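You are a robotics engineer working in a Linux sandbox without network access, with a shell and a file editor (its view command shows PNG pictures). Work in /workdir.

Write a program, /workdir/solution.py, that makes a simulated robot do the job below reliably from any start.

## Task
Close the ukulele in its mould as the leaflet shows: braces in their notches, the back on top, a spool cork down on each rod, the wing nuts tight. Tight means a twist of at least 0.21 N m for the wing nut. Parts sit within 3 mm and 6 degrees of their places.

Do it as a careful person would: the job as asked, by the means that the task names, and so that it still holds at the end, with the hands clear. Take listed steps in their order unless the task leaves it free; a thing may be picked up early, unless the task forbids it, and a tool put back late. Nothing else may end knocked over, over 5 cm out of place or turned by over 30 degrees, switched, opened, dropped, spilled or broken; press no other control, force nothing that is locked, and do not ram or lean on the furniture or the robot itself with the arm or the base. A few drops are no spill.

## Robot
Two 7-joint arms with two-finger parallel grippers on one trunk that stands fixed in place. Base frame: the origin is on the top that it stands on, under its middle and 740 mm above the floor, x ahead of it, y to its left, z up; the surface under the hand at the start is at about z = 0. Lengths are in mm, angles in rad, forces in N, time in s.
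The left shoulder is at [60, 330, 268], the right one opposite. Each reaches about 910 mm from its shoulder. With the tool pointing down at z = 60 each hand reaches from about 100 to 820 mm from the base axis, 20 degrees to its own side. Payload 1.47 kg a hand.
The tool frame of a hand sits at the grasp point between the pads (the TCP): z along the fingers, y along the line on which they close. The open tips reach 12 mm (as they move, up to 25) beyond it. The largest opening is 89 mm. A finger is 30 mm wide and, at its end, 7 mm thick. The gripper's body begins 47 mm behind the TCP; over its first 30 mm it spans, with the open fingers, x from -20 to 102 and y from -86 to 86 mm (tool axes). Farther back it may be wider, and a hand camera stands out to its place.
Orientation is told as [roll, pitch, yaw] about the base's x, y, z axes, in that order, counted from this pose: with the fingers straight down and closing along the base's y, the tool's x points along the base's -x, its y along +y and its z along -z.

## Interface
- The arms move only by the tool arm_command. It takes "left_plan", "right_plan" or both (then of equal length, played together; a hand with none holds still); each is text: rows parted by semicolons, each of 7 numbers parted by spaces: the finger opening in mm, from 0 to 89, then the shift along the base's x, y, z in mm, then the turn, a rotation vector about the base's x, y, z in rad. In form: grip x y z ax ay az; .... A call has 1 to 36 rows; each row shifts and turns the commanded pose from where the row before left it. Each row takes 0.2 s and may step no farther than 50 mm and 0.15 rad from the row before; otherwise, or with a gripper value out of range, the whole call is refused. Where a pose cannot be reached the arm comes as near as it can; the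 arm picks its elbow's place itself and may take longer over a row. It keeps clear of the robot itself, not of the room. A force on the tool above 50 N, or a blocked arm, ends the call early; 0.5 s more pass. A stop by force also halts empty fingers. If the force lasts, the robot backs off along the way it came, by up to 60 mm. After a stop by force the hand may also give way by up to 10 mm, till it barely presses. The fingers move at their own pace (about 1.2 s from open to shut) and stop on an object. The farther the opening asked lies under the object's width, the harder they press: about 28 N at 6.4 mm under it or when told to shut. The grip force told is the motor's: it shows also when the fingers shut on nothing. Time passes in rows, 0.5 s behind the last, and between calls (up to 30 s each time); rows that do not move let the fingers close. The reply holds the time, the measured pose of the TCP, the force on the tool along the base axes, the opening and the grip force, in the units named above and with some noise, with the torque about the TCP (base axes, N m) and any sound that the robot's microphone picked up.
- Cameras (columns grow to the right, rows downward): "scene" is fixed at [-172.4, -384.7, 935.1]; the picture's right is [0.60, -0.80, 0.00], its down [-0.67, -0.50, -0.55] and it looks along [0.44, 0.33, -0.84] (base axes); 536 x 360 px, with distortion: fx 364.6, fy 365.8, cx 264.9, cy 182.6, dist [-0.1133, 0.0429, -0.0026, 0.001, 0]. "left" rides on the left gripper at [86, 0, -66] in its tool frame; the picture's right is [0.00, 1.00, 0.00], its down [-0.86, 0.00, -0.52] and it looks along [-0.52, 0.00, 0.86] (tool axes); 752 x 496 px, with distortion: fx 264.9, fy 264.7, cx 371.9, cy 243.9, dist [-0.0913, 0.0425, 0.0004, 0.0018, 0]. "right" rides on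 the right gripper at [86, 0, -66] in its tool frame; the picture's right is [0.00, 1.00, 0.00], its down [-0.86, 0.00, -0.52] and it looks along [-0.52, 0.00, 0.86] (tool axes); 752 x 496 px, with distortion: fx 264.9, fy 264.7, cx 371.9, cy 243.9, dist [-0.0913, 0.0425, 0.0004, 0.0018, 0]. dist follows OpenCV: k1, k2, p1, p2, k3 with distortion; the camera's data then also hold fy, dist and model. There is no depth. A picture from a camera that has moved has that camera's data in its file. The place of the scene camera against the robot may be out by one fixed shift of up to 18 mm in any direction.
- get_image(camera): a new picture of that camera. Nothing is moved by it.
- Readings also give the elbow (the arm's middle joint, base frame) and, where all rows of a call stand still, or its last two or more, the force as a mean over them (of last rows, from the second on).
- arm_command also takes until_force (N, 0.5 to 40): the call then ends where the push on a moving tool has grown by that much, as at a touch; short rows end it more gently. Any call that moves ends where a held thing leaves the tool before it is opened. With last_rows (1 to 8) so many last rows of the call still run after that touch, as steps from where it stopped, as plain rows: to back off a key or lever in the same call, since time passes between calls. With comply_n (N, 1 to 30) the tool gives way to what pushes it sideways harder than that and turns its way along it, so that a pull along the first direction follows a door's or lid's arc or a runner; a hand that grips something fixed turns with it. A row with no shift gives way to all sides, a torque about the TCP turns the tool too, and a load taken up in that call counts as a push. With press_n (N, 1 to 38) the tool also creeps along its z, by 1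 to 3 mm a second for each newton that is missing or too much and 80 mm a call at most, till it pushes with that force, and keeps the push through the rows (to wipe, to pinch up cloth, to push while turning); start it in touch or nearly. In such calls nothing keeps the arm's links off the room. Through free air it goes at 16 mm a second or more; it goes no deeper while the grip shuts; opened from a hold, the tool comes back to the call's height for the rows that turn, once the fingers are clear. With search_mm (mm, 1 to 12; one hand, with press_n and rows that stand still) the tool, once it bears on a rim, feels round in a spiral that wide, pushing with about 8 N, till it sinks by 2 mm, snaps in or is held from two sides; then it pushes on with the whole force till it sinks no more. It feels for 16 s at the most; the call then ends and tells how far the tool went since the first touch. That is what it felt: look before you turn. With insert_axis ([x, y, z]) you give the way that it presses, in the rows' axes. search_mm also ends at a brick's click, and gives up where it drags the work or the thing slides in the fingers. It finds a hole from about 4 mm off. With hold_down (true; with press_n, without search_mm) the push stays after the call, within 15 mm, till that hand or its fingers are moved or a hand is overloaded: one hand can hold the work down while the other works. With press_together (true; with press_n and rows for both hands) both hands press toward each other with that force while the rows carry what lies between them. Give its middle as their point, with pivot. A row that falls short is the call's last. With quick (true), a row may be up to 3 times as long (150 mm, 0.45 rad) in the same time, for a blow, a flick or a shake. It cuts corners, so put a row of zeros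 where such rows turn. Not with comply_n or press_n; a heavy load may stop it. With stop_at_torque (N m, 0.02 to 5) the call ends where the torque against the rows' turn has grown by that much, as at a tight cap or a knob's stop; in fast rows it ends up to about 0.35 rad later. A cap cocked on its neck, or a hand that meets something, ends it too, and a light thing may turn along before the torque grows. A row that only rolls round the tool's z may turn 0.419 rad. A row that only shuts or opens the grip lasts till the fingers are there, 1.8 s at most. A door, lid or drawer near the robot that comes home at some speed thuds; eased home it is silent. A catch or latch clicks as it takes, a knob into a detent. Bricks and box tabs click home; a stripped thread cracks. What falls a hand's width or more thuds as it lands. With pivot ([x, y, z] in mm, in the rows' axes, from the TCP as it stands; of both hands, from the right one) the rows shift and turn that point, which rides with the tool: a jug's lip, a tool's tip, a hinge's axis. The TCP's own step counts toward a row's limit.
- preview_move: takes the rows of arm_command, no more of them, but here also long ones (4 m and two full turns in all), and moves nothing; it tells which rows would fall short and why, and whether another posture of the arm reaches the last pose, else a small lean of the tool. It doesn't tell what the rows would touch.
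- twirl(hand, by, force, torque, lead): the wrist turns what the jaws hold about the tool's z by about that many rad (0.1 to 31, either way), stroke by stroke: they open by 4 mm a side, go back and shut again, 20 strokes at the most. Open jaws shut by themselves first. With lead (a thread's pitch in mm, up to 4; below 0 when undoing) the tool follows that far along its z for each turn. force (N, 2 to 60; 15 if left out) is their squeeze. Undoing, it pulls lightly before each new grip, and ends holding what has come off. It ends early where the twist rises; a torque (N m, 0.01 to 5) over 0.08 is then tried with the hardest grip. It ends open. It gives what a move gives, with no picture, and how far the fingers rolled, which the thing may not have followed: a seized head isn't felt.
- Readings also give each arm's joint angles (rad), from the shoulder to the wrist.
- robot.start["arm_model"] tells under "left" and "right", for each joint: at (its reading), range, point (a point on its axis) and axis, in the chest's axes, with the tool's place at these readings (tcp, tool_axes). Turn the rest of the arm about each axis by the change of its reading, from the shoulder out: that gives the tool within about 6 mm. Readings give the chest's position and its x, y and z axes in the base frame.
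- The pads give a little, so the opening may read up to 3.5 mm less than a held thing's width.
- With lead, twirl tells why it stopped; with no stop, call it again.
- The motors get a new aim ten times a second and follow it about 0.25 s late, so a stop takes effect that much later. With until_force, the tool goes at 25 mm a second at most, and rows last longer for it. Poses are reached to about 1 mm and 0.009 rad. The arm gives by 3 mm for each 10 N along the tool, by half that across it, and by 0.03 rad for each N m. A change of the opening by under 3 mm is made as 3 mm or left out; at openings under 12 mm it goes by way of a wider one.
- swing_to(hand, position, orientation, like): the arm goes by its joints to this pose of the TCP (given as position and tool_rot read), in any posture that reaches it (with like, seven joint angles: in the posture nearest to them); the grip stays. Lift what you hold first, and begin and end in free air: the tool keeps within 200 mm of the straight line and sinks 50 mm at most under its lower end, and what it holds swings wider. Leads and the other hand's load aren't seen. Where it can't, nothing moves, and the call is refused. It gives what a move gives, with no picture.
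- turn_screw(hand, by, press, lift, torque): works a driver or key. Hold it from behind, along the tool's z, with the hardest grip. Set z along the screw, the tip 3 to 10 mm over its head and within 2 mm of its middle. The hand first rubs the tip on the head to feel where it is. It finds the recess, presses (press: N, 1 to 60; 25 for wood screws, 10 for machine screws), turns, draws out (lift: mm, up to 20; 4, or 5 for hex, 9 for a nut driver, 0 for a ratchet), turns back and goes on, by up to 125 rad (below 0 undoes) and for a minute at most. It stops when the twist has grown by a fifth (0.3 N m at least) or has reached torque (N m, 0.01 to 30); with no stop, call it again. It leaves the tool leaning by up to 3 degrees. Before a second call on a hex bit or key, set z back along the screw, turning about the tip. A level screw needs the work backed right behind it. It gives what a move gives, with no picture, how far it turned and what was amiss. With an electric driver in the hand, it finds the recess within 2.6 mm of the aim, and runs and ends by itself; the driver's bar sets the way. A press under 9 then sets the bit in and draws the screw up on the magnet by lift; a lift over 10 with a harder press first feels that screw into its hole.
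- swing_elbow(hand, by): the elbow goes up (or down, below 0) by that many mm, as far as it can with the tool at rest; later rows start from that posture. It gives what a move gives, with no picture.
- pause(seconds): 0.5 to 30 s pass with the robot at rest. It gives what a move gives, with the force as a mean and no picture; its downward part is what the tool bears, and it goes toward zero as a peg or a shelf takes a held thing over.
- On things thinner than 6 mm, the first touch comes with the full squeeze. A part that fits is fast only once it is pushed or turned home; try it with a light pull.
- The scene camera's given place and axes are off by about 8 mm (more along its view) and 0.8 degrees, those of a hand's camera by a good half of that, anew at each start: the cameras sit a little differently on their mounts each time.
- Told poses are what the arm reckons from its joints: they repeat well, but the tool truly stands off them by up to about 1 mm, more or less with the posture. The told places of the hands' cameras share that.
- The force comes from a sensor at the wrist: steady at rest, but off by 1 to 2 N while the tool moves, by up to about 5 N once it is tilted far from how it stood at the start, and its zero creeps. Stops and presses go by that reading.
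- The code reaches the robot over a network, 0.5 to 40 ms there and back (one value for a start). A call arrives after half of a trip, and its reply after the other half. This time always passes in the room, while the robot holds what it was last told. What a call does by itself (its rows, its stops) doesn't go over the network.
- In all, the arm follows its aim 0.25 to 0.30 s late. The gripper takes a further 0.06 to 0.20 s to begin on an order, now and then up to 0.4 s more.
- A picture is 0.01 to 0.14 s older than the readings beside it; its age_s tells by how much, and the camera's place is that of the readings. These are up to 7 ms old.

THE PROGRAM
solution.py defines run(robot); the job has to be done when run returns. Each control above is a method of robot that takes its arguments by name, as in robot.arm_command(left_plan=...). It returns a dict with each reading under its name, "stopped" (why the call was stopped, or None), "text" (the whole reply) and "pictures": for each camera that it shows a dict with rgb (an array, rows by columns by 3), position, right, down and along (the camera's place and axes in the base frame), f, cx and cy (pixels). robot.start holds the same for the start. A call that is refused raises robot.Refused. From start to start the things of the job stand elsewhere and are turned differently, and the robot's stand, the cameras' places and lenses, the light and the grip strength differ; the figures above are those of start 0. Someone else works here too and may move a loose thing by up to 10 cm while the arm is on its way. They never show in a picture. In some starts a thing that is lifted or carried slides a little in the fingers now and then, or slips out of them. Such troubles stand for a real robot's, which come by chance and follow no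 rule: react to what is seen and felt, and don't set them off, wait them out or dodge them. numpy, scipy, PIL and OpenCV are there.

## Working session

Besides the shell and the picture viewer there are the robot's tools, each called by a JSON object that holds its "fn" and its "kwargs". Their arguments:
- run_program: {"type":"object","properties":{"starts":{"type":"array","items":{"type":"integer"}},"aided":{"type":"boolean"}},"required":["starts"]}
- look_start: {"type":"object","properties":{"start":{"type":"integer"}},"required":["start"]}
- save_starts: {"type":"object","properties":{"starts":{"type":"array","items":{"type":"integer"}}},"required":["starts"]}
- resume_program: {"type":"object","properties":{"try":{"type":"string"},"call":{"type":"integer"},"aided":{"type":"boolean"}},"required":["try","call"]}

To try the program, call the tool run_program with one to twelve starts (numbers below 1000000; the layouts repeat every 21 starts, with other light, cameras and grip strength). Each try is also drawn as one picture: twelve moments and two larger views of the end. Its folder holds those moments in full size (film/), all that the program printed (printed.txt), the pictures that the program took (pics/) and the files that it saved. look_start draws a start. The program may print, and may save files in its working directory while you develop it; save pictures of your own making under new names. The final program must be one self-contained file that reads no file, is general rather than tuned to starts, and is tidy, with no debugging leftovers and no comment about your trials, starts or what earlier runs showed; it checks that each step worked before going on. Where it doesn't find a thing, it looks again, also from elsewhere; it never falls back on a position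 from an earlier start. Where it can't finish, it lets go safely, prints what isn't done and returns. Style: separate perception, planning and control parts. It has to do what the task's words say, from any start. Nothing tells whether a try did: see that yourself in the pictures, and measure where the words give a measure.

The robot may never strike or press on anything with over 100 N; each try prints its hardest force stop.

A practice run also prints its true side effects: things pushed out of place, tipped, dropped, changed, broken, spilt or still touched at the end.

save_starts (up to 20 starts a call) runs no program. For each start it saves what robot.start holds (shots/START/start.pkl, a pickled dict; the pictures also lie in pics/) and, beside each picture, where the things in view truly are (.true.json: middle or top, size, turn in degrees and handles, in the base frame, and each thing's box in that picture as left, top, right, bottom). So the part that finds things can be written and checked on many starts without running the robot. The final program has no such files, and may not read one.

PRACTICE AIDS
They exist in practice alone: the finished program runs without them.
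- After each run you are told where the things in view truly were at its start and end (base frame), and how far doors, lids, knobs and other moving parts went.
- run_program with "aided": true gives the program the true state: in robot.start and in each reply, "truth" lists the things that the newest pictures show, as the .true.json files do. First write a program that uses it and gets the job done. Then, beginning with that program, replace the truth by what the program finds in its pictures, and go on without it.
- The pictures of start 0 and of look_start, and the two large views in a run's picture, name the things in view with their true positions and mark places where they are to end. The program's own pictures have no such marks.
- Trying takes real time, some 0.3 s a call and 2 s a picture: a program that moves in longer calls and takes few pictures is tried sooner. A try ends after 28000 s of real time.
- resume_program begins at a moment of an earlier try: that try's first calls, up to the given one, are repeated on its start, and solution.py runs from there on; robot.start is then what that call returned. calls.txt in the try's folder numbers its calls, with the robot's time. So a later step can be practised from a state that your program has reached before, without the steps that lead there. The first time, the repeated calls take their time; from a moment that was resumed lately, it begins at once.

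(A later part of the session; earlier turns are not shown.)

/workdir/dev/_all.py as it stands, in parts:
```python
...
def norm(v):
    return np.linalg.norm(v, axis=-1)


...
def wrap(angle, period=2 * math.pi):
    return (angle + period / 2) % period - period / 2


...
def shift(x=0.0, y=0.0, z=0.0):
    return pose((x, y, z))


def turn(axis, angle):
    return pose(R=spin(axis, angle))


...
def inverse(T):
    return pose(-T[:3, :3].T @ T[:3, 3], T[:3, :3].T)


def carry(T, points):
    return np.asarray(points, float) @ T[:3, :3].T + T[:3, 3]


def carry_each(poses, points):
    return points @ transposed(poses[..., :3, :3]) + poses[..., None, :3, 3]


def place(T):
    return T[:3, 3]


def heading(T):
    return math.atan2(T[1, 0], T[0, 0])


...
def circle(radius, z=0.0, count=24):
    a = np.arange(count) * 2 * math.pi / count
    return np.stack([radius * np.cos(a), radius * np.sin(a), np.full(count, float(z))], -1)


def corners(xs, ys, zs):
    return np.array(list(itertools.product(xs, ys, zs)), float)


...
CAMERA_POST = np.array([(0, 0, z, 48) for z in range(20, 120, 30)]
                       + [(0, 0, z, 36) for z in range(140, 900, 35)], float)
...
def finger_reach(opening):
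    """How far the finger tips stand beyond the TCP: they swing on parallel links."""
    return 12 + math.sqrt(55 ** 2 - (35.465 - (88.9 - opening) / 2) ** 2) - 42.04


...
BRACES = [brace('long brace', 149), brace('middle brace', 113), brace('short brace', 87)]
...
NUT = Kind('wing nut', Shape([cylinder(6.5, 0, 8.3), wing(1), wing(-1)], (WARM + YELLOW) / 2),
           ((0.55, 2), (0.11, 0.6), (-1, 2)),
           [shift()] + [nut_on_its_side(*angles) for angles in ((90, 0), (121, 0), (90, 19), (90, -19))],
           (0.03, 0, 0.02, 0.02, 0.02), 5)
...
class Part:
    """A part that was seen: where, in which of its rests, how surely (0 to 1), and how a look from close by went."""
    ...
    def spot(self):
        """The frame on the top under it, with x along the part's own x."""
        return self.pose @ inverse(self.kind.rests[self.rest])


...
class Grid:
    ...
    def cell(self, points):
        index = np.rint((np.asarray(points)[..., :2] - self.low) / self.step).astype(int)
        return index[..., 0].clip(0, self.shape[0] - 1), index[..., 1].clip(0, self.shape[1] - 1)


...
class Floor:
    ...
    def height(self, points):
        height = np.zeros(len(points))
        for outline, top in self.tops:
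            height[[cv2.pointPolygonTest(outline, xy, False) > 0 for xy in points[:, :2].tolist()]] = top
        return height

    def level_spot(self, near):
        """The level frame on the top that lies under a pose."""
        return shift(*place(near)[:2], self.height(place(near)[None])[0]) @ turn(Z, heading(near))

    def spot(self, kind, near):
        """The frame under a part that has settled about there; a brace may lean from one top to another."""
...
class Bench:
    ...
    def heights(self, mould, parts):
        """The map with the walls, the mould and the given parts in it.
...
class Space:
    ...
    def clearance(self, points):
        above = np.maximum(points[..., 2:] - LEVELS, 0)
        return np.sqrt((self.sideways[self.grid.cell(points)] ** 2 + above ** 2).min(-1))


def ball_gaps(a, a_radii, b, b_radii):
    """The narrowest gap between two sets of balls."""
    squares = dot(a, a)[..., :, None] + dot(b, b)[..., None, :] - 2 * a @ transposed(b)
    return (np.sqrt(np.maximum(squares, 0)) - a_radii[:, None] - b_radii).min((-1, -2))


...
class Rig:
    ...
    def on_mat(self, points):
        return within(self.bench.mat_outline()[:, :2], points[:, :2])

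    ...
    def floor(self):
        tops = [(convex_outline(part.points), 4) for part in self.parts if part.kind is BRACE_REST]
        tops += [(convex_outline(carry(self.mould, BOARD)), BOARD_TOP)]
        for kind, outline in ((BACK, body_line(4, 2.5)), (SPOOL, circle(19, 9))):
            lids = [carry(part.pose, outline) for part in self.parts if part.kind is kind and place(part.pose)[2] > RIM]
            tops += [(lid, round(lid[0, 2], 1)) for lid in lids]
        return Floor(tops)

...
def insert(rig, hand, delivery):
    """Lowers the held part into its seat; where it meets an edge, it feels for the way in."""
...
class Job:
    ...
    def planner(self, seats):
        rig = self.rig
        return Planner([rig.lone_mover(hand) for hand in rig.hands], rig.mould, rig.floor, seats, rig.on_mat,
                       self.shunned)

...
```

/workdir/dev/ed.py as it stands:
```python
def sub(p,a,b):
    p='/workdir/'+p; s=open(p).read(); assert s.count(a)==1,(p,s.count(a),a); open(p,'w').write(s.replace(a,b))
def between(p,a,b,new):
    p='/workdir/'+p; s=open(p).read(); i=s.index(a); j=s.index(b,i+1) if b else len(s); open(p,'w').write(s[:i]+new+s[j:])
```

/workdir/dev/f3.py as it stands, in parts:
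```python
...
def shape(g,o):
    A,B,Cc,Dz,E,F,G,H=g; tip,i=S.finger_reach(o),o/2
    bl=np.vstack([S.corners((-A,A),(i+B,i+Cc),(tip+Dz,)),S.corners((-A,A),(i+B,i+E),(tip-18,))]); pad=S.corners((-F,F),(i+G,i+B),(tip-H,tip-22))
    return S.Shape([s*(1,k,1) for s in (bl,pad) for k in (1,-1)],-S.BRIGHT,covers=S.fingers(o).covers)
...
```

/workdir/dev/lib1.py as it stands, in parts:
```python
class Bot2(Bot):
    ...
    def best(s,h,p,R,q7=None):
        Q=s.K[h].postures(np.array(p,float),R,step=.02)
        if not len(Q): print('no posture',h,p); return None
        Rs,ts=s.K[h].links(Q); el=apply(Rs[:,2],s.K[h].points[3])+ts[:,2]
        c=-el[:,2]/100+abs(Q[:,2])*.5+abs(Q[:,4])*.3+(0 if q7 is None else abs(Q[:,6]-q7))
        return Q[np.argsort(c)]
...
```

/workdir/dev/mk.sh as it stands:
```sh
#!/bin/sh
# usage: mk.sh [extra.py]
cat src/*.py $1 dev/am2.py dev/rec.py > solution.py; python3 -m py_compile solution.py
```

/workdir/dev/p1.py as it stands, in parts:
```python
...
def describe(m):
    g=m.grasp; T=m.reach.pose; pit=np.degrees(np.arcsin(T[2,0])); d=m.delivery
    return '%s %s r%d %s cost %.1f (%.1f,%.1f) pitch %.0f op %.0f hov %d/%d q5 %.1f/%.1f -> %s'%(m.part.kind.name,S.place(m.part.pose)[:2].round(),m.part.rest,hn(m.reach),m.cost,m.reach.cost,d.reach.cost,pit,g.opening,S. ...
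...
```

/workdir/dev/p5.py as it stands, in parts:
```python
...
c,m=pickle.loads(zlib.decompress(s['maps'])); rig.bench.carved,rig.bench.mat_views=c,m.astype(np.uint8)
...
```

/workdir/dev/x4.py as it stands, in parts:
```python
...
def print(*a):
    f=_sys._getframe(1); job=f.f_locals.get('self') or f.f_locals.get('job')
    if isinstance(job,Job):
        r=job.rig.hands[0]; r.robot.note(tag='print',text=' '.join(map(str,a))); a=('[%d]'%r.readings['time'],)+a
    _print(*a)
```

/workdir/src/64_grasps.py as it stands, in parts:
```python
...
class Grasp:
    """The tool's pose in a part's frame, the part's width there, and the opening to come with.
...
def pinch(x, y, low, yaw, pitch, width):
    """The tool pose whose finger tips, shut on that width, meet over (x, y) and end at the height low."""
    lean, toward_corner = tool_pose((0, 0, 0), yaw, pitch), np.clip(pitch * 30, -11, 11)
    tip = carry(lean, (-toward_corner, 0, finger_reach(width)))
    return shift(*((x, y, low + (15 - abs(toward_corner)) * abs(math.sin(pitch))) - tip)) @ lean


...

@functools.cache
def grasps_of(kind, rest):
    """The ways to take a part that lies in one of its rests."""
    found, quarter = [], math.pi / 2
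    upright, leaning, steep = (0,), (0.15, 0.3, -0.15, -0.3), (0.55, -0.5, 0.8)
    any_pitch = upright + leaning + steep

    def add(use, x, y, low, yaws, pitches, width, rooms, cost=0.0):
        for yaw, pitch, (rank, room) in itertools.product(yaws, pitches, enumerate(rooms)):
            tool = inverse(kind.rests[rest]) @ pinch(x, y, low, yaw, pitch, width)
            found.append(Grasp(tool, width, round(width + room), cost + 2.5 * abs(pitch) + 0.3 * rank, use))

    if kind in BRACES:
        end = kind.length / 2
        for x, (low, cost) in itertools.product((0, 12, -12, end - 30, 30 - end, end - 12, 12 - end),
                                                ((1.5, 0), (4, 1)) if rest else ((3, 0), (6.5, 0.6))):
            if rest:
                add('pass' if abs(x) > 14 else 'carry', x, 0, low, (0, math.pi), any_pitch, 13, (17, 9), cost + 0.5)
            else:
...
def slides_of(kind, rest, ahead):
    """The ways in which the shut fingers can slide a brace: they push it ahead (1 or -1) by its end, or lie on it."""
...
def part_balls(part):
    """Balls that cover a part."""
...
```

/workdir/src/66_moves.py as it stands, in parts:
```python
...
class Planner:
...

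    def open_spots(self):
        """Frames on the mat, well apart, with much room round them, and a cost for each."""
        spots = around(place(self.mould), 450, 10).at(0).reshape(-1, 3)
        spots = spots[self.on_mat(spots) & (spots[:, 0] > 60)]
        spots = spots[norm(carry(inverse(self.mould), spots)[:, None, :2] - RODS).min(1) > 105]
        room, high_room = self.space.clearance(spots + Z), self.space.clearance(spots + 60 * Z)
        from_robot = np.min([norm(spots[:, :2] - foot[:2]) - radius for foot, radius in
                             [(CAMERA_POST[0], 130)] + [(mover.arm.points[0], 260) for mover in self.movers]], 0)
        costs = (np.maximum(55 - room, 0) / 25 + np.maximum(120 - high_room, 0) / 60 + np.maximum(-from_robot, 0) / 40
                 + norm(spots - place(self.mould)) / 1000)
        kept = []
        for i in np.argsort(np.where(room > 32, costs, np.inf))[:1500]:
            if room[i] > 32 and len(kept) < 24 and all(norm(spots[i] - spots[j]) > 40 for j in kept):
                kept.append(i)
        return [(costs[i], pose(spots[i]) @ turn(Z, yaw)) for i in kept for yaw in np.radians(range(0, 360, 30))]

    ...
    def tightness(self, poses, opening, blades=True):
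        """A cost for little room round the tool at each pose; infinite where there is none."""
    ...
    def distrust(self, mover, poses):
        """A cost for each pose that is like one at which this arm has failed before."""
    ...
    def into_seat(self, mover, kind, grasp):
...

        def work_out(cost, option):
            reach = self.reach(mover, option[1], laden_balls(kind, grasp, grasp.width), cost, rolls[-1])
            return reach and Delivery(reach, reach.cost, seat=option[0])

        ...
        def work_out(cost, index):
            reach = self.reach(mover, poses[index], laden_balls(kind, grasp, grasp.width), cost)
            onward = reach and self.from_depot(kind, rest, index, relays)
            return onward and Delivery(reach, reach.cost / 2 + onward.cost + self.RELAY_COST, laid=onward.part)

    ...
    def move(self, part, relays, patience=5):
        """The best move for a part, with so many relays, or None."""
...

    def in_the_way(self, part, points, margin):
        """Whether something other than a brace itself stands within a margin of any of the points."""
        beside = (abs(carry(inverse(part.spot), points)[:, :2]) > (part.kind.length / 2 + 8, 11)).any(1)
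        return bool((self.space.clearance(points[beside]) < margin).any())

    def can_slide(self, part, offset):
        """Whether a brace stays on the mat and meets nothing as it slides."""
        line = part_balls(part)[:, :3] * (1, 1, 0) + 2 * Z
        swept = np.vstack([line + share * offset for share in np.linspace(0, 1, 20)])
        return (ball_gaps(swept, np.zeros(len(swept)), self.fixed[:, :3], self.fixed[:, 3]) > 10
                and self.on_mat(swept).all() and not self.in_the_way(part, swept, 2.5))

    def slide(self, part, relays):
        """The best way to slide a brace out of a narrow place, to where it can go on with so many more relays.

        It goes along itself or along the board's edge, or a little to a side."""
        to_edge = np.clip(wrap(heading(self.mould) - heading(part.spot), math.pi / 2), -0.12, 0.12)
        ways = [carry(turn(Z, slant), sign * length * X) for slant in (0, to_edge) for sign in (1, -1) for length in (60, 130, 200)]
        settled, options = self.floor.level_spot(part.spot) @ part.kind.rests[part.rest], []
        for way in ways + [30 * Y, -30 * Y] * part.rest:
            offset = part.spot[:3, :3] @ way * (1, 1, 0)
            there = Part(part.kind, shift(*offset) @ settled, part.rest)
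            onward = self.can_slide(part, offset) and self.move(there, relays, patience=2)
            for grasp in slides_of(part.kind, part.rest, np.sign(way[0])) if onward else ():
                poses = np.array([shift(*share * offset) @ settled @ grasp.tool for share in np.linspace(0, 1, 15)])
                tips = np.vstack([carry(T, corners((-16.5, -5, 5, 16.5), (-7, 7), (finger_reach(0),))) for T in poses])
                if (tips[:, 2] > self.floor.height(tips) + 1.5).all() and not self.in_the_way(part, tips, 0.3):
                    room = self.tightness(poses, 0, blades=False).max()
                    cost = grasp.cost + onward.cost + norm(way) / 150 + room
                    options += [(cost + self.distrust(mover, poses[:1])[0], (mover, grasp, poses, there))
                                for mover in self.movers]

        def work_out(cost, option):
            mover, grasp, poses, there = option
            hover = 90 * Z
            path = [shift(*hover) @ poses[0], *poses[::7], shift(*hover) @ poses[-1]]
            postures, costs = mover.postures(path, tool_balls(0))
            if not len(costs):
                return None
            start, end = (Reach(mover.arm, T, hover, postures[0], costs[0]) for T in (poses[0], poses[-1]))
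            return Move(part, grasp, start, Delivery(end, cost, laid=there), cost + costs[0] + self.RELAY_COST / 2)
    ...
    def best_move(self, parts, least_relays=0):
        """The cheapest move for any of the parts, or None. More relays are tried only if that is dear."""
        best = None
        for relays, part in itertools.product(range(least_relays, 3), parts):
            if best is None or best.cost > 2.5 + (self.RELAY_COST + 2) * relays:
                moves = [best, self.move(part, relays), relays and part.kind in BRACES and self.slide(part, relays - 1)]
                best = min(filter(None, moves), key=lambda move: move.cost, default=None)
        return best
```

```bash
cd /workdir && cat src/30_things.py; cat src/55_bench.py
```

```text
# ======================================================================================
# Models: the mould and the parts
# ======================================================================================

# Weights on the logarithms of red, green and blue.
WARM = np.array([1.0, 0.0, -1.0])
YELLOW = np.array([-0.7, 2.8, -2.1])
OLIVE = np.array([-1.6, 4.0, -2.4])
RED = np.array([2.0, -2.0, 0.0])
BRIGHT = np.array([0.0, 1.0, 0.0])


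@dataclass
class Shape:
    """What a thing shows: convex solids, and closed flat lines (clockwise from above), each with
    the tint in which its inside stands out. Covers are solids that only hide the others."""
    solids: list
    tint: np.ndarray
    lines: list = field(default_factory=list)
    covers: list = field(default_factory=list)


def fingers(opening):
    """The ends of the fingers in the tool frame, with the rest of them as covers."""
    end = np.vstack([corners((-15.7, 15.7), (0.7, 6.9), (-1.9, -18)), corners((-13.8, 13.8), (0.15,), (-1, -22))])
    rest = corners((-20, 20), (-4, 14), (-19, -40))
    end, rest = ([(solid + (0, opening / 2, finger_reach(opening))) * (1, side, 1) for side in (1, -1)]
                 for solid in (end, rest))
    return Shape(end, -BRIGHT, covers=rest)


def body_line(outward, z):
    """The ukulele's outline, so far outside its lining; y points to the neck."""
    degrees = [0, 12, 22, 30, 38, 46, 54, 62, 70, 78, 88, 100, 112, 122, 132, 142, 154, 166, 180]
    radii = [116.8, 117.1, 115.6, 109.3, 95.7, 75.6, 59.7, 52.4, 49.2, 48.4, 50.1, 56.7, 72.0, 88.7, 102.7,
             112.7, 117.1, 117.1, 116.8]
    a = np.arange(-180, 180, 3.0)
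    radius = CubicSpline(degrees, radii, bc_type='clamped')(abs(a))
    line = np.stack([radius * np.sin(np.radians(a)), radius * np.cos(np.radians(a)), np.full(len(a), z)], -1)
    return line + outward * np.cross(Z, unit(np.roll(line, -1, 0) - np.roll(line, 1, 0)))


def cylinder(radius, low, high):
    return np.vstack([circle(radius, low), circle(radius, high)])


def wing(side):
    profile = [(6.5, 1.8), (10.7, 3.3), (16.3, 10), (16.3, 15), (12.8, 16.8), (8.8, 15), (5.5, 8.5)]
    return np.array([(side * x, y, z) for x, z in profile for y in (-1.3, 1.3)])


BOARD_TOP, BODY_FLOOR, RIM, ROD_TIP = 14.0, 16.0, 69.5, 97.0
BOARD = corners((-112, 112), (-155, 155), (0, BOARD_TOP))
RODS = np.array([(72.3, 78.3), (-72.3, 78.3), (90.7, -55.3), (-90.7, -55.3), (0, -131.2)])
MOULD_FITTINGS = ([(circle(8) + (*rod, 0), RIM) for rod in RODS] + [(circle(4) + (*rod, 0), ROD_TIP) for rod in RODS]
                  + [(np.array([(-18, a, 0), (-18, b, 0), (18, b, 0), (18, a, 0)]), RIM) for a, b in ((100, 116), (-116, -106))])
MOULD = Shape([BOARD], WARM,
              [(body_line(0, RIM), BRIGHT), (circle(22, 16)[::-1] + (0, 41, 0), -BRIGHT)],
              [np.vstack([body_line(3, BOARD_TOP), body_line(3, RIM)])])
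LEAFLET_GROUND, LEAFLET_SLOPE = corners((112, 300), (-265, 265), (0,)), 1.9


@dataclass(eq=False)
class Kind:
    """A kind of part. Its colour is given against the mat's, as ranges of warmth, green and light.
    Its rests are the poses in which it can lie on a flat top, the upright one first, each with
    how much better it has to fit a picture than the others to be believed."""
    name: str
    shape: Shape
    colour: tuple
    rests: list
    doubts: tuple = (0,)
    count: int = 1

    @property
    def points(self):
        return np.vstack(self.shape.solids + self.shape.covers + [line for line, _ in self.shape.lines])

    @property
    def length(self):
        return np.ptp(self.points[:, 0])


def brace(name, length):
    face = np.array([(-1, -1), (-1, 1), (1, 1), (1, -1)]) * (length / 2, 1)
    faces = [carry(turn(X, k * math.pi / 2), np.c_[face * (1, wide), np.full(4, high)])
             for k, (wide, high) in enumerate([(3.5, 6.5), (6.5, 3.5)] * 2)]
    shape = Shape([corners((-length / 2, length / 2), (-3.5, 3.5), (-6.5, 6.5))], OLIVE, [(f, BRIGHT) for f in faces])
    return Kind(name, shape, ((0.4, 0.9), (0.0, 0.13), (0.36, 2)),
                [shift(z=6.5), shift(z=3.5) @ turn(X, math.pi / 2)], (0, 0.03))


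def nut_on_its_side(tilt, roll=0.0):
    T = turn(X, math.radians(tilt)) @ turn(Z, math.radians(roll)) @ shift(z=-8.5)
    return shift(z=-carry(T, cylinder(6.5, 0, 8.3))[:, 2].min()) @ T


HANDLE = corners((-11, 11), (-33.5, 16.5), (2.5, 27))
BRACES = [brace('long brace', 149), brace('middle brace', 113), brace('short brace', 87)]
BACK = Kind('back', Shape([], WARM, [(body_line(4, 2.5), RED)], [HANDLE]),
            ((0.6, 1.5), (-0.3, -0.06), (-1, 0.5)), [shift()])
SPOOL = Kind('spool', Shape([cylinder(19, -9, 9)], WARM, [(circle(3.6, 9)[::-1], -BRIGHT), (circle(3.6, -9), -BRIGHT)]),
             ((0.78, 1.4), (-0.05, 0.11), (-0.7, 0.7)),
             [shift(z=9), shift(z=18.5) @ turn(X, math.pi / 2)], (0, 0.1), 5)
NUT = Kind('wing nut', Shape([cylinder(6.5, 0, 8.3), wing(1), wing(-1)], (WARM + YELLOW) / 2),
           ((0.55, 2), (0.11, 0.6), (-1, 2)),
           [shift()] + [nut_on_its_side(*angles) for angles in ((90, 0), (121, 0), (90, 19), (90, -19))],
           (0.03, 0, 0.02, 0.02, 0.02), 5)
UPRIGHT, LYING, TIPPED = range(3)  # a tipped nut rests on both wing tips; in its last two rests it has rolled onto one
BRACE_REST = Kind('brace rest', Shape([corners((-207.5, 207.5), (-13, 13), (0, 4))], WARM, [],
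                                      [corners((-190, 190), (-10.5, 10.5), (4, 8))]),
                  ((0.7, 1.4), (-0.06, 0.1), (-0.3, 0.7)), [shift()])


@dataclass(eq=False)
class Part:
    """A part that was seen: where, in which of its rests, how surely (0 to 1), and how a look from close by went."""
    kind: Kind
    pose: np.ndarray
    rest: int = 0
    belief: float = 0.0
    examined: bool = False
    hard_to_see: bool = False

    @property
    def points(self):
        return carry(self.pose, self.kind.points)

    @property
    def spot(self):
        """The frame on the top under it, with x along the part's own x."""
        return self.pose @ inverse(self.kind.rests[self.rest])


@dataclass(eq=False)
class Seat:
    """Where a part belongs, in the mould's frame; the turns that it may have there; and how far
    above that place it begins to enter."""
    kind: Kind
    pose: np.ndarray
    yaws: np.ndarray
    entry: float
    part: Part = None
    done: bool = False


def seats_by_step():
    any_yaw = np.radians(range(0, 360, 30))
    return [[Seat(kind, shift(0, y, 63.5), np.radians((0, 180)), 13) for kind, y in zip(BRACES, (-59.7, 74.6, 21.6))],
            [Seat(BACK, shift(z=70.3), np.zeros(1), 27)],
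            [Seat(SPOOL, shift(*rod, 82), any_yaw, 24) for rod in RODS],
            [Seat(NUT, shift(*rod, ROD_TIP), any_yaw, 0) for rod in RODS]]


# ======================================================================================
# Perception: the bench
# ======================================================================================

LEVELS = np.array([5, 9, 15, 20, 28, 38, 50, 62, 73, 84, 92, 98, 106, 114, 123, 132, 143, 155, 167, 180, 205, 235, 275,
                   2000], np.float32)
TALLEST, WALL = LEVELS[-2:]


class Bench:
    """A map of how high things may stand. Each line of sight that ends on the mat proves its way free."""

    def __init__(self, shoulders, robot_balls):
        self.grid = Grid((-250, -900), (900, 1100), 2.5)
        self.carved = np.full(self.grid.shape, TALLEST)
        self.mat_views = np.zeros(self.grid.shape, np.uint8)
        self.robot_room = np.concatenate([circle(ball[3] + 30, count=8) + ball[:3] for ball in robot_balls]
                                         + [corners((0, 520), (-450, 450), (0,))])
        for middle, radius, height in ([(s, 230, 155) for s in shoulders] + [(s, 85, 0) for s in shoulders]
                                       + [(CAMERA_POST[0], 65, 0)]):
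            self.lower(circle(radius) + middle[:3], height)

    def cells(self, points):
        return (np.asarray(points)[:, 1::-1] - self.grid.low[::-1]) / self.grid.step

    def mask(self, polygon, margin=0.0):
        mask = np.zeros(self.grid.shape, np.uint8)
        cv2.fillPoly(mask, [np.rint(self.cells(polygon) * 16).astype(np.int32)], 1, shift=4)
        size = 2 * round(margin / self.grid.step) + 1
        return cv2.dilate(mask, cv2.getStructuringElement(cv2.MORPH_ELLIPSE, (size, size))) > 0

    def lower(self, polygon, height):
        mask = self.mask(polygon)
        self.carved[mask] = np.minimum(self.carved[mask], height)

    def carve(self, picture):
        ground = picture.sample(picture.mat, picture.project(self.grid.at(0)), cv2.BORDER_CONSTANT)
        self.mat_views = cv2.add(self.mat_views, self.clear_sight(place(picture.pose), ground))

    def clear_sight(self, eye, ground):
        """Lowers the map to the lines of sight from an eye to the cells where it sees the ground."""
        ground = cv2.erode(ground * (norm(self.grid.xy - eye[:2]) < 1.8 * eye[2]), np.ones((2, 2), np.uint8))
        foot = self.cells(eye[None])[0]
        for z in np.r_[0, LEVELS[LEVELS < min(eye[2] - 40, TALLEST)]]:
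            scale = 1 - z / eye[2]
            free = cv2.warpAffine(ground * 255, np.c_[scale * np.eye(2), (1 - scale) * foot], ground.shape[::-1])
            self.carved[(free > 200) & (self.carved > z)] = z
        return ground

    def mat_outline(self):
        seen = cv2.morphologyEx((self.mat_views > 0).astype(np.uint8), cv2.MORPH_OPEN, np.ones((3, 3), np.uint8))
        _, labels, stats, _ = cv2.connectedComponentsWithStats(seen)
        areas = stats[1:, cv2.CC_STAT_AREA]
        large = np.r_[False, areas > 0.1 * areas.max(initial=0)][labels]
        return convex_outline(np.vstack([self.grid.at(0)[large], circle(10)]))

    def take_out(self, part, pictures):
        """Clears a part's own lump from the map; from now on its model stands for it."""
        for polygon, _ in footprints(part):
            mask = self.mask(polygon, 5)
            self.carved[mask] = 0
            for picture in pictures if part.kind is BACK else ():
                flat = mask & (picture.likeness(BACK.colour, self.grid.at(0))[0] > 0.5)
                self.clear_sight(place(picture.pose), flat.astype(np.uint8))

    def lean_leaflet_back(self, heights, mould):
        """The leaflet behind the mould leans away from its foot, farther than sight lines to the mat can prove."""
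        behind = self.mask(convex_outline(carry(mould, LEAFLET_GROUND)))
        rise = LEAFLET_SLOPE * self.grid.xy[..., 0]
        foot = np.where(behind, cv2.dilate(heights, np.ones((1, 7), np.uint8)) - rise, np.inf)
        heights[behind] = np.minimum(heights, np.minimum.accumulate(foot, 0) + rise)[behind]

    def heights(self, mould, parts):
        """The map with the walls, the mould and the given parts in it.

        The bench stands against walls ahead and on the right; it is open behind and adjoins another on the left."""
        mat = self.mat_outline()
        heights = self.carved.copy()
        if mould is not None:
            heights[self.mask(convex_outline(carry(mould, BOARD)), 5)] = 0
        heights = cv2.morphologyEx(heights, cv2.MORPH_OPEN, np.ones((3, 3), np.uint8))
        if mould is not None:
            self.lean_leaflet_back(heights, mould)
        heights[self.grid.xy[..., 0] < mat[:, 0].min() + 10] = 0
        room = convex_outline(np.vstack([mat, mat - 500 * X, mat + 420 * Y, self.robot_room]))
        heights[~self.mask(room)] = WALL
        stamps = [stamp for part in parts for stamp in footprints(part)]
        if mould is not None:
            heights[self.mask(convex_outline(carry(mould, BOARD * (0.99, 0.993, 1))))] = BOARD_TOP
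            heights[self.mask(carry(mould, body_line(3, 0)))] = RIM
            heights[self.mask(carry(mould, body_line(-11, 0)))] = BODY_FLOOR
            stamps += [(carry(mould, solid), top) for solid, top in MOULD_FITTINGS]
        for polygon, top in stamps:
            mask = self.mask(polygon)
            heights[mask] = np.maximum(heights[mask], top)
        return heights


def convex_outline(points):
    return points[cv2.convexHull(points[:, :2].astype(np.float32), returnPoints=False)[:, 0]]


def footprints(part):
    """Outlines from above, each with its height, that cover a part."""
    shape = part.kind.shape
    outlines = [convex_outline(carry(part.pose, solid)) for solid in shape.solids + shape.covers]
    outlines += [carry(part.pose, line) for line, _ in shape.lines if not shape.solids]
    tops = [carry(part.pose, points)[:, 2].max() for points in shape.solids + shape.covers + [l for l, _ in shape.lines]]
    return list(zip(outlines, tops))
```

```bash
cd /workdir && cat src/20_robot.py | sed -n 1,75p; sed -n 1,75p src/60_space.py; grep -n "^def " src/10_head.py
```

```text
# ======================================================================================
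# Models: the robot
# ======================================================================================

# Balls that cover the right arm with all joints at zero: link, place from the shoulder, radius.
ARM_BALLS = np.array([
    (0, 0, 0, -250, 62), (0, 0, 0, -205, 56), (0, 0, 0, -160, 52), (0, 0, 0, -110, 52),
    (1, 0, 0, -55, 52), (1, 0, 0, 0, 55), (1, 0, 45, 0, 52),
    (2, 0, 85, 0, 50), (2, 0, 85, 55, 45), (2, 0, 60, 105, 45), (2, 0, 10, 145, 48),
    (3, 0, 0, 200, 48), (3, 20, 0, 250, 48), (3, 52, 0, 293, 50), (3, 52, -40, 293, 48),
    (4, 52, -75, 293, 45), (4, 15, -75, 340, 42), (4, -20, -45, 385, 42), (4, -25, 0, 425, 45),
    (5, -25, 0, 480, 42), (5, -25, -20, 530, 42), (5, -25, -55, 580, 36), (5, -25, -60, 635, 40),
    (6, -25, 0, 635, 42), (6, -65, 0, 635, 42), (6, -101, 0, 635, 44), (6, -101, 0, 690, 40)], float)
FIXED_BALLS = 6
CAMERA_POST = np.array([(0, 0, z, 48) for z in range(20, 120, 30)]
                       + [(0, 0, z, 36) for z in range(140, 900, 35)], float)
CAMERA_BOOM = np.array([(x, 0, z, 110) for x in (-130, -270) for z in range(400, 900, 140)], float)  # room kept for it
FOOT_GUARD = ((14, 62, 33, 94), (10, 53, 94, 260))  # drums that the robot keeps its tools out of: x, radius, from, to
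CAMERA_IN_TOOL = shift(86.4, 0, -66.2) @ turn(Y, -0.543) @ turn(Z, math.pi / 2)
FULLY_OPEN = 88.0
BLADE = 6.0  # the balls up to this radius are those of the fingers' blades


def finger_reach(opening):
    """How far the finger tips stand beyond the TCP: they swing on parallel links."""
    return 12 + math.sqrt(55 ** 2 - (35.465 - (88.9 - opening) / 2) ** 2) - 42.04


def finger_box(opening, side):
    """The corners of one finger's blade in the tool frame."""
    tip, inner = finger_reach(opening), opening / 2
    return np.vstack([corners((-15, 15), (inner, inner + 7), (tip,)),
                      corners((-15, 15), (inner, inner + 12), (tip - 42,))]) * (1, side, 1)


@functools.lru_cache(200)
def tool_balls(opening):
    """Balls (x, y, z, radius) that cover the gripper and its camera, in the tool frame."""
    tip, inner = finger_reach(opening), opening / 2
    half = [(x, inner + y, tip, 0) for x in (-15, -5, 5, 15) for y in (0, 7)]
    half += [(x, inner + r, tip - back, r) for x in (-11, 0, 11) for back, r in ((11, 4.5), (23, 5.5), (35, 6))]
    half += [(0, inner + 10, tip - 50, 17), (0, inner + 24, tip - 60, 12), (0, inner + 37, tip - 70, 12)]
    half += [(x, y, -57, 14) for x in (-15, 15) for y in (13, 38)]
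    half += [(0, 24, -80, 33), (0, 18, -110, 38), (0, 8, -140, 41), (87, 8, -73, 20), (96, 8, -82, 20)]
    half += [(-29, 12, -68, 14), (-44, 10, -82, 17), (-44, 6, -97, 17), (-44, 6, -112, 17)]
    half = np.array(half, float)
    return np.vstack([half, half * (1, -1, 1, 1), [(0, 0, -175, 39), (58, 0, -108, 16)]])


OPEN_TOOL = tool_balls(FULLY_OPEN)
SWEPT_TOOL = np.vstack([tool_balls(80), tool_balls(0)])  # the robot reckons with all the room that its fingers can take
SWEPT_TOOL[:, 3] += np.where(SWEPT_TOOL[:, 3] > BLADE, -3, 3)


def carry_balls(T, balls):
    return np.c_[carry(T, balls[:, :3]), balls[:, 3]]


class Arm:
    """Forward and inverse kinematics of one arm, and the balls that cover it."""

    def __init__(self, model, chest, mirrored):
        self.limits = np.array(model['range'])
        self.limits[5, 0] = 0.05  # the wrist is never flipped
        self.axes = unit(rotate(chest[:3, :3], model['axis']))
        self.points = carry(chest, model['point'])
        links = self.links(-np.array(model['at']))
        self.tool = links[7] @ chest @ pose(model['tcp'], np.array(model['tool_axes']).T)
        self.axes = rotate(links[1:, :3, :3], self.axes)
        self.points = rotate(links[1:, :3, :3], self.points) + links[1:, :3, 3]
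        self.roll_sign = np.sign(self.axes[6] @ self.tool[:3, 2])
        self.ball_links = ARM_BALLS[:, 0].astype(int)
        self.ball_places = ARM_BALLS[:, 1:4] * (1, -1 if mirrored else 1, 1) + self.points[0]

    def links(self, q):
# ======================================================================================
# Planning: free space and arm motions
# ======================================================================================

class Space:
    """Distances to the things on the bench, from a map of their heights."""

    def __init__(self, grid, heights):
        self.grid = grid
        self.sideways = np.stack([
            np.maximum(cv2.distanceTransform((heights <= below).astype(np.uint8), cv2.DIST_L2, 5).clip(0, 500) - 0.5, 0)
            for below in np.r_[0, LEVELS[:-1]]], -1) * grid.step

    def clearance(self, points):
        above = np.maximum(points[..., 2:] - LEVELS, 0)
        return np.sqrt((self.sideways[self.grid.cell(points)] ** 2 + above ** 2).min(-1))


def ball_gaps(a, a_radii, b, b_radii):
    """The narrowest gap between two sets of balls."""
    squares = dot(a, a)[..., :, None] + dot(b, b)[..., None, :] - 2 * a @ transposed(b)
    return (np.sqrt(np.maximum(squares, 0)) - a_radii[:, None] - b_radii).min((-1, -2))


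class Mover:
    """Plans collision-free motions for one arm while the other one stands still."""

    SWING_MARGIN = 22.0
    JOINT_WEIGHTS = np.array([1.0, 1.0, 1.0, 0.8, 0.6, 0.6, 0.3])

    def __init__(self, arm, joints, space, other_balls):
        self.arm, self.joints, self.space = arm, joints, space
        self.others = np.vstack([CAMERA_POST, CAMERA_BOOM, other_balls + (0, 0, 0, 8)])

    def tool_gap(self, T, balls):
        """The gap between balls that ride on the tool and the things on the bench."""
        points = carry_each(T, balls[:, :3])
        above_bench = np.where(balls[:, 3] > BLADE, points[..., 2], np.inf)
        return (np.minimum(self.space.clearance(points), above_bench) - balls[:, 3]).min(-1)

    def arm_gap(self, q, balls):
        """The gap between the arm's links and the bench, and between the robot's parts."""
        middles, T = self.arm.balls(q)
        radii, link = ARM_BALLS[:, 4], self.arm.ball_links
        tool = carry_each(T, balls[:, :3])
        moving, low, high = link > 1, link <= 2, link >= 5
        everything = np.concatenate([middles[..., moving, :], tool], -2)
        front = np.concatenate([middles[..., high, :], tool], -2)
        return np.min([
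            (np.minimum(self.space.clearance(middles[..., moving, :]), middles[..., moving, 2]) - radii[moving]).min(-1),
            ball_gaps(everything, np.r_[radii[moving], balls[:, 3]], self.others[:, :3], self.others[:, 3]),
            ball_gaps(front, np.r_[radii[high], balls[:, 3]], middles[..., low, :], radii[low]),
            ball_gaps(tool, balls[:, 3], middles[..., link == 3, :], radii[link == 3]),
            ball_gaps(tool, balls[:, 3], middles[..., link == 5, :], radii[link == 5]) + 15], 0)

    def gap(self, q, balls):
        return np.minimum(self.arm_gap(q, balls), self.tool_gap(self.arm.forward(q), balls))

    def travel(self, q0, q1):
        return norm((q1 - q0) * self.JOINT_WEIGHTS)

    def awkwardness(self, q):
        """Low for postures with the elbow up, the wrist untwisted and the joints off their limits."""
        elbow = self.arm.balls(q)[0][..., 13, 2]
        room = np.minimum(q - self.arm.limits[:, 0], self.arm.limits[:, 1] - q)
        return (0.6 * abs(q[..., 2]) + 0.5 * abs(q[..., 4]) + (565 - elbow) / 250
                + 3 * np.maximum(0.4 - room, 0).sum(-1))

    def postures(self, poses, balls, roll=0.0, margin=10.0):
        """The postures at the first pose from which the arm can follow all poses, best first.

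        At the last pose the wrist must also be free to roll on by the given angle."""
        q = cost = None
        for T in reversed(poses):
            options = self.arm.postures(T)
27:def dot(a, b):
31:def norm(v):
35:def unit(v):
39:def wrap(angle, period=2 * math.pi):
43:def spin(axis, angle):
51:def rotate(R, v):
55:def transposed(R):
59:def angle_about(axis, a, b):
64:def triad(a, b):
70:def pose(position=(0, 0, 0), R=np.eye(3)):
76:def shift(x=0.0, y=0.0, z=0.0):
80:def turn(axis, angle):
84:def twist(values):
89:def inverse(T):
93:def carry(T, points):
97:def carry_each(poses, points):
101:def place(T):
105:def heading(T):
109:def difference(A, B):
114:def is_like(A, B, distance, angle):
119:def tool_pose(position, yaw=0.0, pitch=0.0, roll=0.0):
124:def circle(radius, z=0.0, count=24):
129:def corners(xs, ys, zs):
```

```bash
cd /workdir && export OMP_NUM_THREADS=1 OPENBLAS_NUM_THREADS=1 && python3 - <<'E'
import sys; sys.path.insert(0,'dev')
from ed import *
sub('src/64_grasps.py','''@functools.cache
def receiving_grasps''','''@functools.cache
def drags_of(rest):
    """The ways in which the shut fingers can lie on a nut: with the face of their tips, or leaning, with its edge."""
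    lying, found = NUT.rests[rest], []
    hub = carry(lying, 4.5 * Z) * (1, 1, 0)
    points = carry(lying, np.vstack([(solid + solid[:, None]).reshape(-1, 3) / 2 for solid in NUT.shape.solids]))
    leans = [(0, x) for x in (0, 9, -9)] + [(pitch, math.copysign(13.5, pitch)) for pitch in (0.25, -0.25, 0.55, -0.5, 0.8, 1.05)]
    for yaw, (pitch, x) in itertools.product(np.radians(range(0, 360, 30)), leans):
        for z in np.arange(18, 7, -0.5):
            tool = shift(*hub + z * Z) @ turn(Z, yaw) @ turn(Y, pitch) @ shift(x) @ pinch(0, 0, 0, 0, 0, 0)
            if (abs(carry(inverse(tool), points) - (finger_reach(0) - 20) * Z) < (15, 7, 20)).all(1).any():
                break
        found.append(Grasp(inverse(lying) @ tool, 0, 0, 7 + 2 * abs(pitch) + abs(x) / 20, 'slide', 4))
    return found


@functools.cache
def receiving_grasps''')
sub('src/66_moves.py','''        room, high_room = self.space.clearance(spots + Z), self.space.clearance(spots + 60 * Z)
        from_robot = np.min([norm(spots[:, :2] - foot[:2]) - radius for foot, radius in
                             [(CAMERA_POST[0], 130)] + [(mover.arm.points[0], 260) for mover in self.movers]], 0)
        costs = (np.maximum(55 - room, 0) / 25 + np.maximum(120 - high_room, 0) / 60 + np.maximum(-from_robot, 0) / 40
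                 + norm(spots - place(self.mould)) / 1000)
''','''        room, costs = self.space.clearance(spots + Z), self.crampedness(spots) + norm(spots - place(self.mould)) / 1000
''')
sub('src/66_moves.py','''    def open_spots(self):
''','''    def crampedness(self, spots):
        """A cost for little room round each spot on the mat, and over it."""
        room, high_room = self.space.clearance(spots + Z), self.space.clearance(spots + 60 * Z)
        from_robot = np.min([norm(spots[:, :2] - foot[:2]) - radius for foot, radius in
                             [(CAMERA_POST[0], 130)] + [(mover.arm.points[0], 260) for mover in self.movers]], 0)
        return np.maximum(55 - room, 0) / 25 + np.maximum(120 - high_room, 0) / 60 + np.maximum(-from_robot, 0) / 40

    def open_spots(self):
''')
between('src/66_moves.py','    def in_the_way(self','        def work_out(cost, option):\n            mover, grasp, poses, there','''    def in_the_way(self, part, points, margin):
        """Whether something other than a part itself stands within a margin of any of the points."""
        own = part.kind.length / 2 + 8, 14 if part.kind is NUT else 11
        beside = (abs(carry(inverse(part.spot), points)[:, :2]) > own).any(1)
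        return bool((self.space.clearance(points[beside]) < margin).any())

    def can_slide(self, part, offset):
        """Whether a part stays over the mat and meets nothing as it slides."""
        outline = part_balls(part)[:, :3] * (1, 1, 0) + (place(self.floor.level_spot(part.spot))[2] + 4) * Z
        swept = np.vstack([outline + share * offset for share in np.linspace(0, 1, 20)])
        return (ball_gaps(swept, np.zeros(len(swept)), self.fixed[:, :3], self.fixed[:, 3]) > 10
                and self.on_mat(swept).all() and not self.in_the_way(part, swept, 2.5))

    def ways_out(self, part):
        """The free shifts by which a part may get out of a narrow place, each with the ways to slide it so.

        A nut goes toward open room; a brace along itself or along the board's edge, or a little to a side."""
        if part.kind is NUT:
            offsets = np.vstack([circle(far) for far in (40, 80, 120)])
            costs = self.crampedness(place(part.spot) * (1, 1, 0) + offsets) + norm(offsets) / 150
            return [(offset, drags_of(part.rest)) for offset in offsets[costs.argsort()] if self.can_slide(part, offset)][:4]
        to_edge = np.clip(wrap(heading(self.mould) - heading(part.spot), math.pi / 2), -0.12, 0.12)
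        ways = [carry(turn(Z, slant), sign * length * X) for slant in (0, to_edge) for sign in (1, -1) for length in (60, 130, 200)]
        ways = [(part.spot[:3, :3] @ way * (1, 1, 0), np.sign(way[0])) for way in ways + [30 * Y, -30 * Y] * part.rest]
        return [(offset, slides_of(part.kind, part.rest, ahead)) for offset, ahead in ways if self.can_slide(part, offset)]

    def slide(self, part, relays):
        """The best way to slide a part out of a narrow place, to where it can go on with so many more relays."""
        settled, options = self.floor.level_spot(part.spot), []
        for offset, grasps in self.ways_out(part):
            there = Part(part.kind, self.floor.level_spot(shift(*offset) @ settled) @ part.kind.rests[part.rest], part.rest)
            onward = self.move(there, relays, patience=2)
            for grasp in grasps if onward else ():
                start = settled @ part.kind.rests[part.rest] @ grasp.tool
                poses = np.array([shift(*share * offset) @ start for share in np.linspace(0, 1, 15)])
                tips = carry_each(poses, corners((-16.5, -5, 5, 16.5), (-7, 7), (finger_reach(0),))).reshape(-1, 3)
                if (tips[:, 2] > self.floor.height(tips) + 1.5).all() and not self.in_the_way(part, tips, 0.3):
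                    above = np.array([shift(z=z) @ T for z in (15, 50, 90) for T in poses[::14]])
                    room = max(self.tightness(poses, 0, blades=False).max(), self.tightness(above, 0).max())
                    cost = grasp.cost + onward.cost + norm(offset) / 150 + room
                    options += [(cost + self.distrust(mover, poses[:1])[0], (mover, grasp, poses, there))
                                for mover in self.movers]

''')
sub('src/66_moves.py','''        for relays, part in itertools.product(range(least_relays, 3), parts):
            if best is None or best.cost > 2.5 + (self.RELAY_COST + 2) * relays:
                moves = [best, self.move(part, relays), relays and part.kind in BRACES and self.slide(part, relays - 1)]
''','''        for relays, part in itertools.product(range(least_relays, 4), parts):
            if best is None or best.cost > 2.5 + (self.RELAY_COST + 2) * relays:
                slides = relays and part.kind in BRACES + [NUT]
                moves = [best, relays < 3 and self.move(part, relays), slides and self.slide(part, relays - 1)]
''')
E
cat dev/ed.py; sed -n '/def slide(self/,/^    def best_move/p' src/66_moves.py | tail -16
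cat > dev/p6.py <<'E'
"""p6.py RUN K x y: plan for the loose nut nearest to x y"""
import sys; sys.path.insert(0,'dev'); import io,contextlib
with contextlib.redirect_stdout(io.StringIO()): exec(open('dev/p5.py').read().rsplit('t=time.time()',1)[0])
p=min((p for p in rig.parts if p.kind is S.NUT),key=lambda p:S.norm(S.place(p.pose)[:2]-[float(v) for v in sys.argv[3:5]]))
t=time.time(); PL=job.planner(job.open_seats); m=PL.best_move([p]); print(m and describe(m),round(time.time()-t))
for r in range(3):
    t=time.time(); m=PL.slide(p,r); print(r,m and describe(m),round(time.time()-t))
E
sh dev/mk.sh dev/x4.py; python3 dev/p6.py 031_start144 21 477 -98 & python3 dev/p6.py 031_start144 0 477 -98; wait
```

```text
def sub(p,a,b):
    p='/workdir/'+p; s=open(p).read(); assert s.count(a)==1,(p,s.count(a),a); open(p,'w').write(s.replace(a,b))
def between(p,a,b,new):
    p='/workdir/'+p; s=open(p).read(); i=s.index(a); j=s.index(b,i+1) if b else len(s); open(p,'w').write(s[:i]+new+s[j:])
                    options += [(cost + self.distrust(mover, poses[:1])[0], (mover, grasp, poses, there))
                                for mover in self.movers]

        def work_out(cost, option):
            mover, grasp, poses, there = option
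            hover = 90 * Z
            path = [shift(*hover) @ poses[0], *poses[::7], shift(*hover) @ poses[-1]]
            postures, costs = mover.postures(path, tool_balls(0))
            if not len(costs):
                return None
            start, end = (Reach(mover.arm, T, hover, postures[0], costs[0]) for T in (poses[0], poses[-1]))
            return Move(part, grasp, start, Delivery(end, cost, laid=there), cost + costs[0] + self.RELAY_COST / 2)

        return cheapest(options, work_out, 4)

    def best_move(self, parts, least_relays=0):
wing nut [471. -84.] r3 R cost 17.2 (2.5,3.3) pitch -0 op 46 hov 90/90 q5 -0.0/0.1 -> RELAY [ 424. -237.] 3
0 None 1
1 None 1
2 None 2
wing nut [477. -98.] r0 R cost 11.2 (0.5,0.5) pitch 0 op 0 hov 90/90 q5 0.0/0.0 -> SLIDE sink4 [-9.   0.  40.7] [ 477. -218.] 2
0 wing nut [477. -98.] r0 R cost 11.2 (0.5,0.5) pitch 0 op 0 hov 90/90 q5 0.0/0.0 -> SLIDE sink4 [-9.   0.  40.7] [ 477. -218.] 1
1 wing nut [477. -98.] r0 R cost 15.0 (0.5,0.5) pitch 0 op 0 hov 90/90 q5 0.0/0.0 -> SLIDE sink4 [-9.   0.  40.7] [ 477. -218.] 2
2 wing nut [477. -98.] r0 R cost 18.9 (0.5,0.5) pitch 0 op 0 hov 90/90 q5 0.0/0.0 -> SLIDE sink4 [-9.   0.  40.7] [ 477. -218.] 3
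```

```bash
cd /workdir && export OMP_NUM_THREADS=1 OPENBLAS_NUM_THREADS=1 && python3 - <<'E'
import sys; sys.path.insert(0,'dev')
from ed import *
sub('src/66_moves.py','''        own = part.kind.length / 2 + 8, 14 if part.kind is NUT else 11
''','''        own = (27, 27) if part.kind is NUT else (part.kind.length / 2 + 8, 11)
''')
E
sh dev/mk.sh dev/x4.py; python3 dev/p6.py 031_start144 21 477 -98 & python3 dev/p6.py 031_start144 0 477 -98; wait; (timeout 500 python3 dev/mc.py 030_start118 26 30 1) & (timeout 500 python3 dev/mc.py 030_start127 27 30 2); wait
```

```text
wing nut [471. -84.] r3 R cost 17.2 (2.5,3.3) pitch -0 op 46 hov 90/90 q5 -0.0/0.1 -> RELAY [ 424. -237.] 3
0 None 1
1 None 1
2 None 2
wing nut [477. -98.] r0 L cost 11.3 (0.7,0.7) pitch 0 op 0 hov 90/90 q5 0.0/0.0 -> SLIDE sink4 [ 0.   0.  40.7] [ 457. -176.] 2
0 wing nut [477. -98.] r0 L cost 11.3 (0.7,0.7) pitch 0 op 0 hov 90/90 q5 0.0/0.0 -> SLIDE sink4 [ 0.   0.  40.7] [ 457. -176.] 1
1 wing nut [477. -98.] r0 R cost 14.9 (0.5,0.5) pitch 0 op 0 hov 90/90 q5 -0.0/-0.0 -> SLIDE sink4 [ 0.   0.  40.7] [ 446. -214.] 2
2 wing nut [477. -98.] r0 R cost 18.8 (0.5,0.5) pitch 0 op 0 hov 90/90 q5 -0.0/-0.0 -> SLIDE sink4 [ 0.   0.  40.7] [ 446. -214.] 2
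030_start127 [359.  40.   0.] cramped 30 of 143 no move 5 [121 -29]z0r0c1 [-260 -293]z0r4c122 [-189 -381]z0r0c34 [ 235 -426]z0r0c1 [303 365]z0r3c4
030_start118 [358.  40.   0.] cramped 30 of 183 no move 5 [322 232]z0r0c6 [252 231]z0r3c1 [306 227]z0r1c4 [ 262 -420]z0r0c1 [ 306 -229]z0r3c4
```

```bash
cd /workdir && export OMP_NUM_THREADS=1 OPENBLAS_NUM_THREADS=1 && cat > dev/p7.py <<'E'
"""p7.py RUN K x y: map round a nut"""
import sys; sys.path.insert(0,'dev'); import io,contextlib
with contextlib.redirect_stdout(io.StringIO()): exec(open('dev/p5.py').read().rsplit('t=time.time()',1)[0])
p=min((p for p in rig.parts if p.kind is S.NUT),key=lambda p:S.norm(S.place(p.pose)[:2]-[float(v) for v in sys.argv[3:5]]))
PL=job.planner(job.open_seats); c=S.place(p.spot); print(c.round(1),p.rest,np.degrees(S.heading(p.spot)).round())
H=rig.bench.heights(rig.mould,[q for q in rig.parts if q is not p]); g=rig.bench.grid
for dx in np.arange(50,-31,-5):
    print('%4d'%(c[0]+dx),' '.join('%3s'%('.' if (h:=H[g.cell(c+(dx,dy,0))])==0 else int(min(h,999))) for dy in np.arange(50,-76,-5)))
print([(o.round()[:2]) for o,_ in PL.ways_out(p)])
E
python3 dev/p7.py 031_start144 0 477 -98
```

```text
[478.9 -82.3   0.1] 3 100.0
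 528  19  19  19  19  19  19  19  19  19  19  19  19  19  19  19  19  19  19  19  19  19  19  19  19  19  19
 523   9   9   9   9   9   9   9   9   9   9   9   9   9   9   9   9   9   9   9   9   9   9   9   9   9   9
 518   .   .   .   .   .   .   .   .   .   .   .   .   .   .   .   .   .   .   .   .   .   .   .   .   .   .
 513   .   .   .   .   .   .   .   .   .   .   .   .   .   .   .   .   .   .   .   .   .   .   .   .   .   .
 508   .   .   .   .   .   .   .   .   .   .   .   .   .   .   .   .   .   .   .   .   .   .   .   .   .   .
 503   .   .   .   .   .   .   .   .   .   .   .   .   .   .   .   .   .   .   .   .   .   .   .   .   .   .
 498   .   .   .   .   .   .   .   .   .   .   .   .   .   .   .   .   .   .   .   .   .   .   .   .   .   .
 493   .   .   .   .   .   .   .   .   .   .   .   .   .   .   .   .   .   .   .   .   .   .   .   5   5   5
 488   .   .   .   .   .   .   .   .   .   .   .   .   .   .   .   .   .   .   .   .   .   .   5   5  13  13
 483   .   .   .   .   .   .   .   .   .   .   .   .   .   .   .   .   .   .   .   .   .   .   .   .   .  13
 478   .   .   .   .   .   .   .   .   .   .   .   .   .   .   .   .   .   .   .   .   .   .   .   .   .   .
 473   .   .   .   .   .   .   .   .   .   .   .   .   .   .   .   .   .   .   .   .   .   .   .   .   .  13
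 468  14  14  14  14  14  14  14  14  14  14  14  14  14  14  14  14  14   .   .   .   .   .   .   .   .  13
 463  14  14  14  14  14  14  14  14  14  14  14  14  14  14  14  14  14   .   .   .   .   .   .   .   .   .
 458  14  14  14  14  14  14  14  14  14  14  14  14  14  14  14  14  14   .   .   .   .   .   .   .   .   .
 453  14  14  14  14  14  14  14  14  14  14  14  14  14  14  14  14  14   .   .   .   .   .   .   .   .   .
 448  14  14  14  14  14  14  14  14  14  14  14  14  14  14  14  14  14   .   .   .   .   .   .   .   .   .
[array([ 10., -39.]), array([ 20., -35.]), array([20., 35.]), array([10., 39.])]
```

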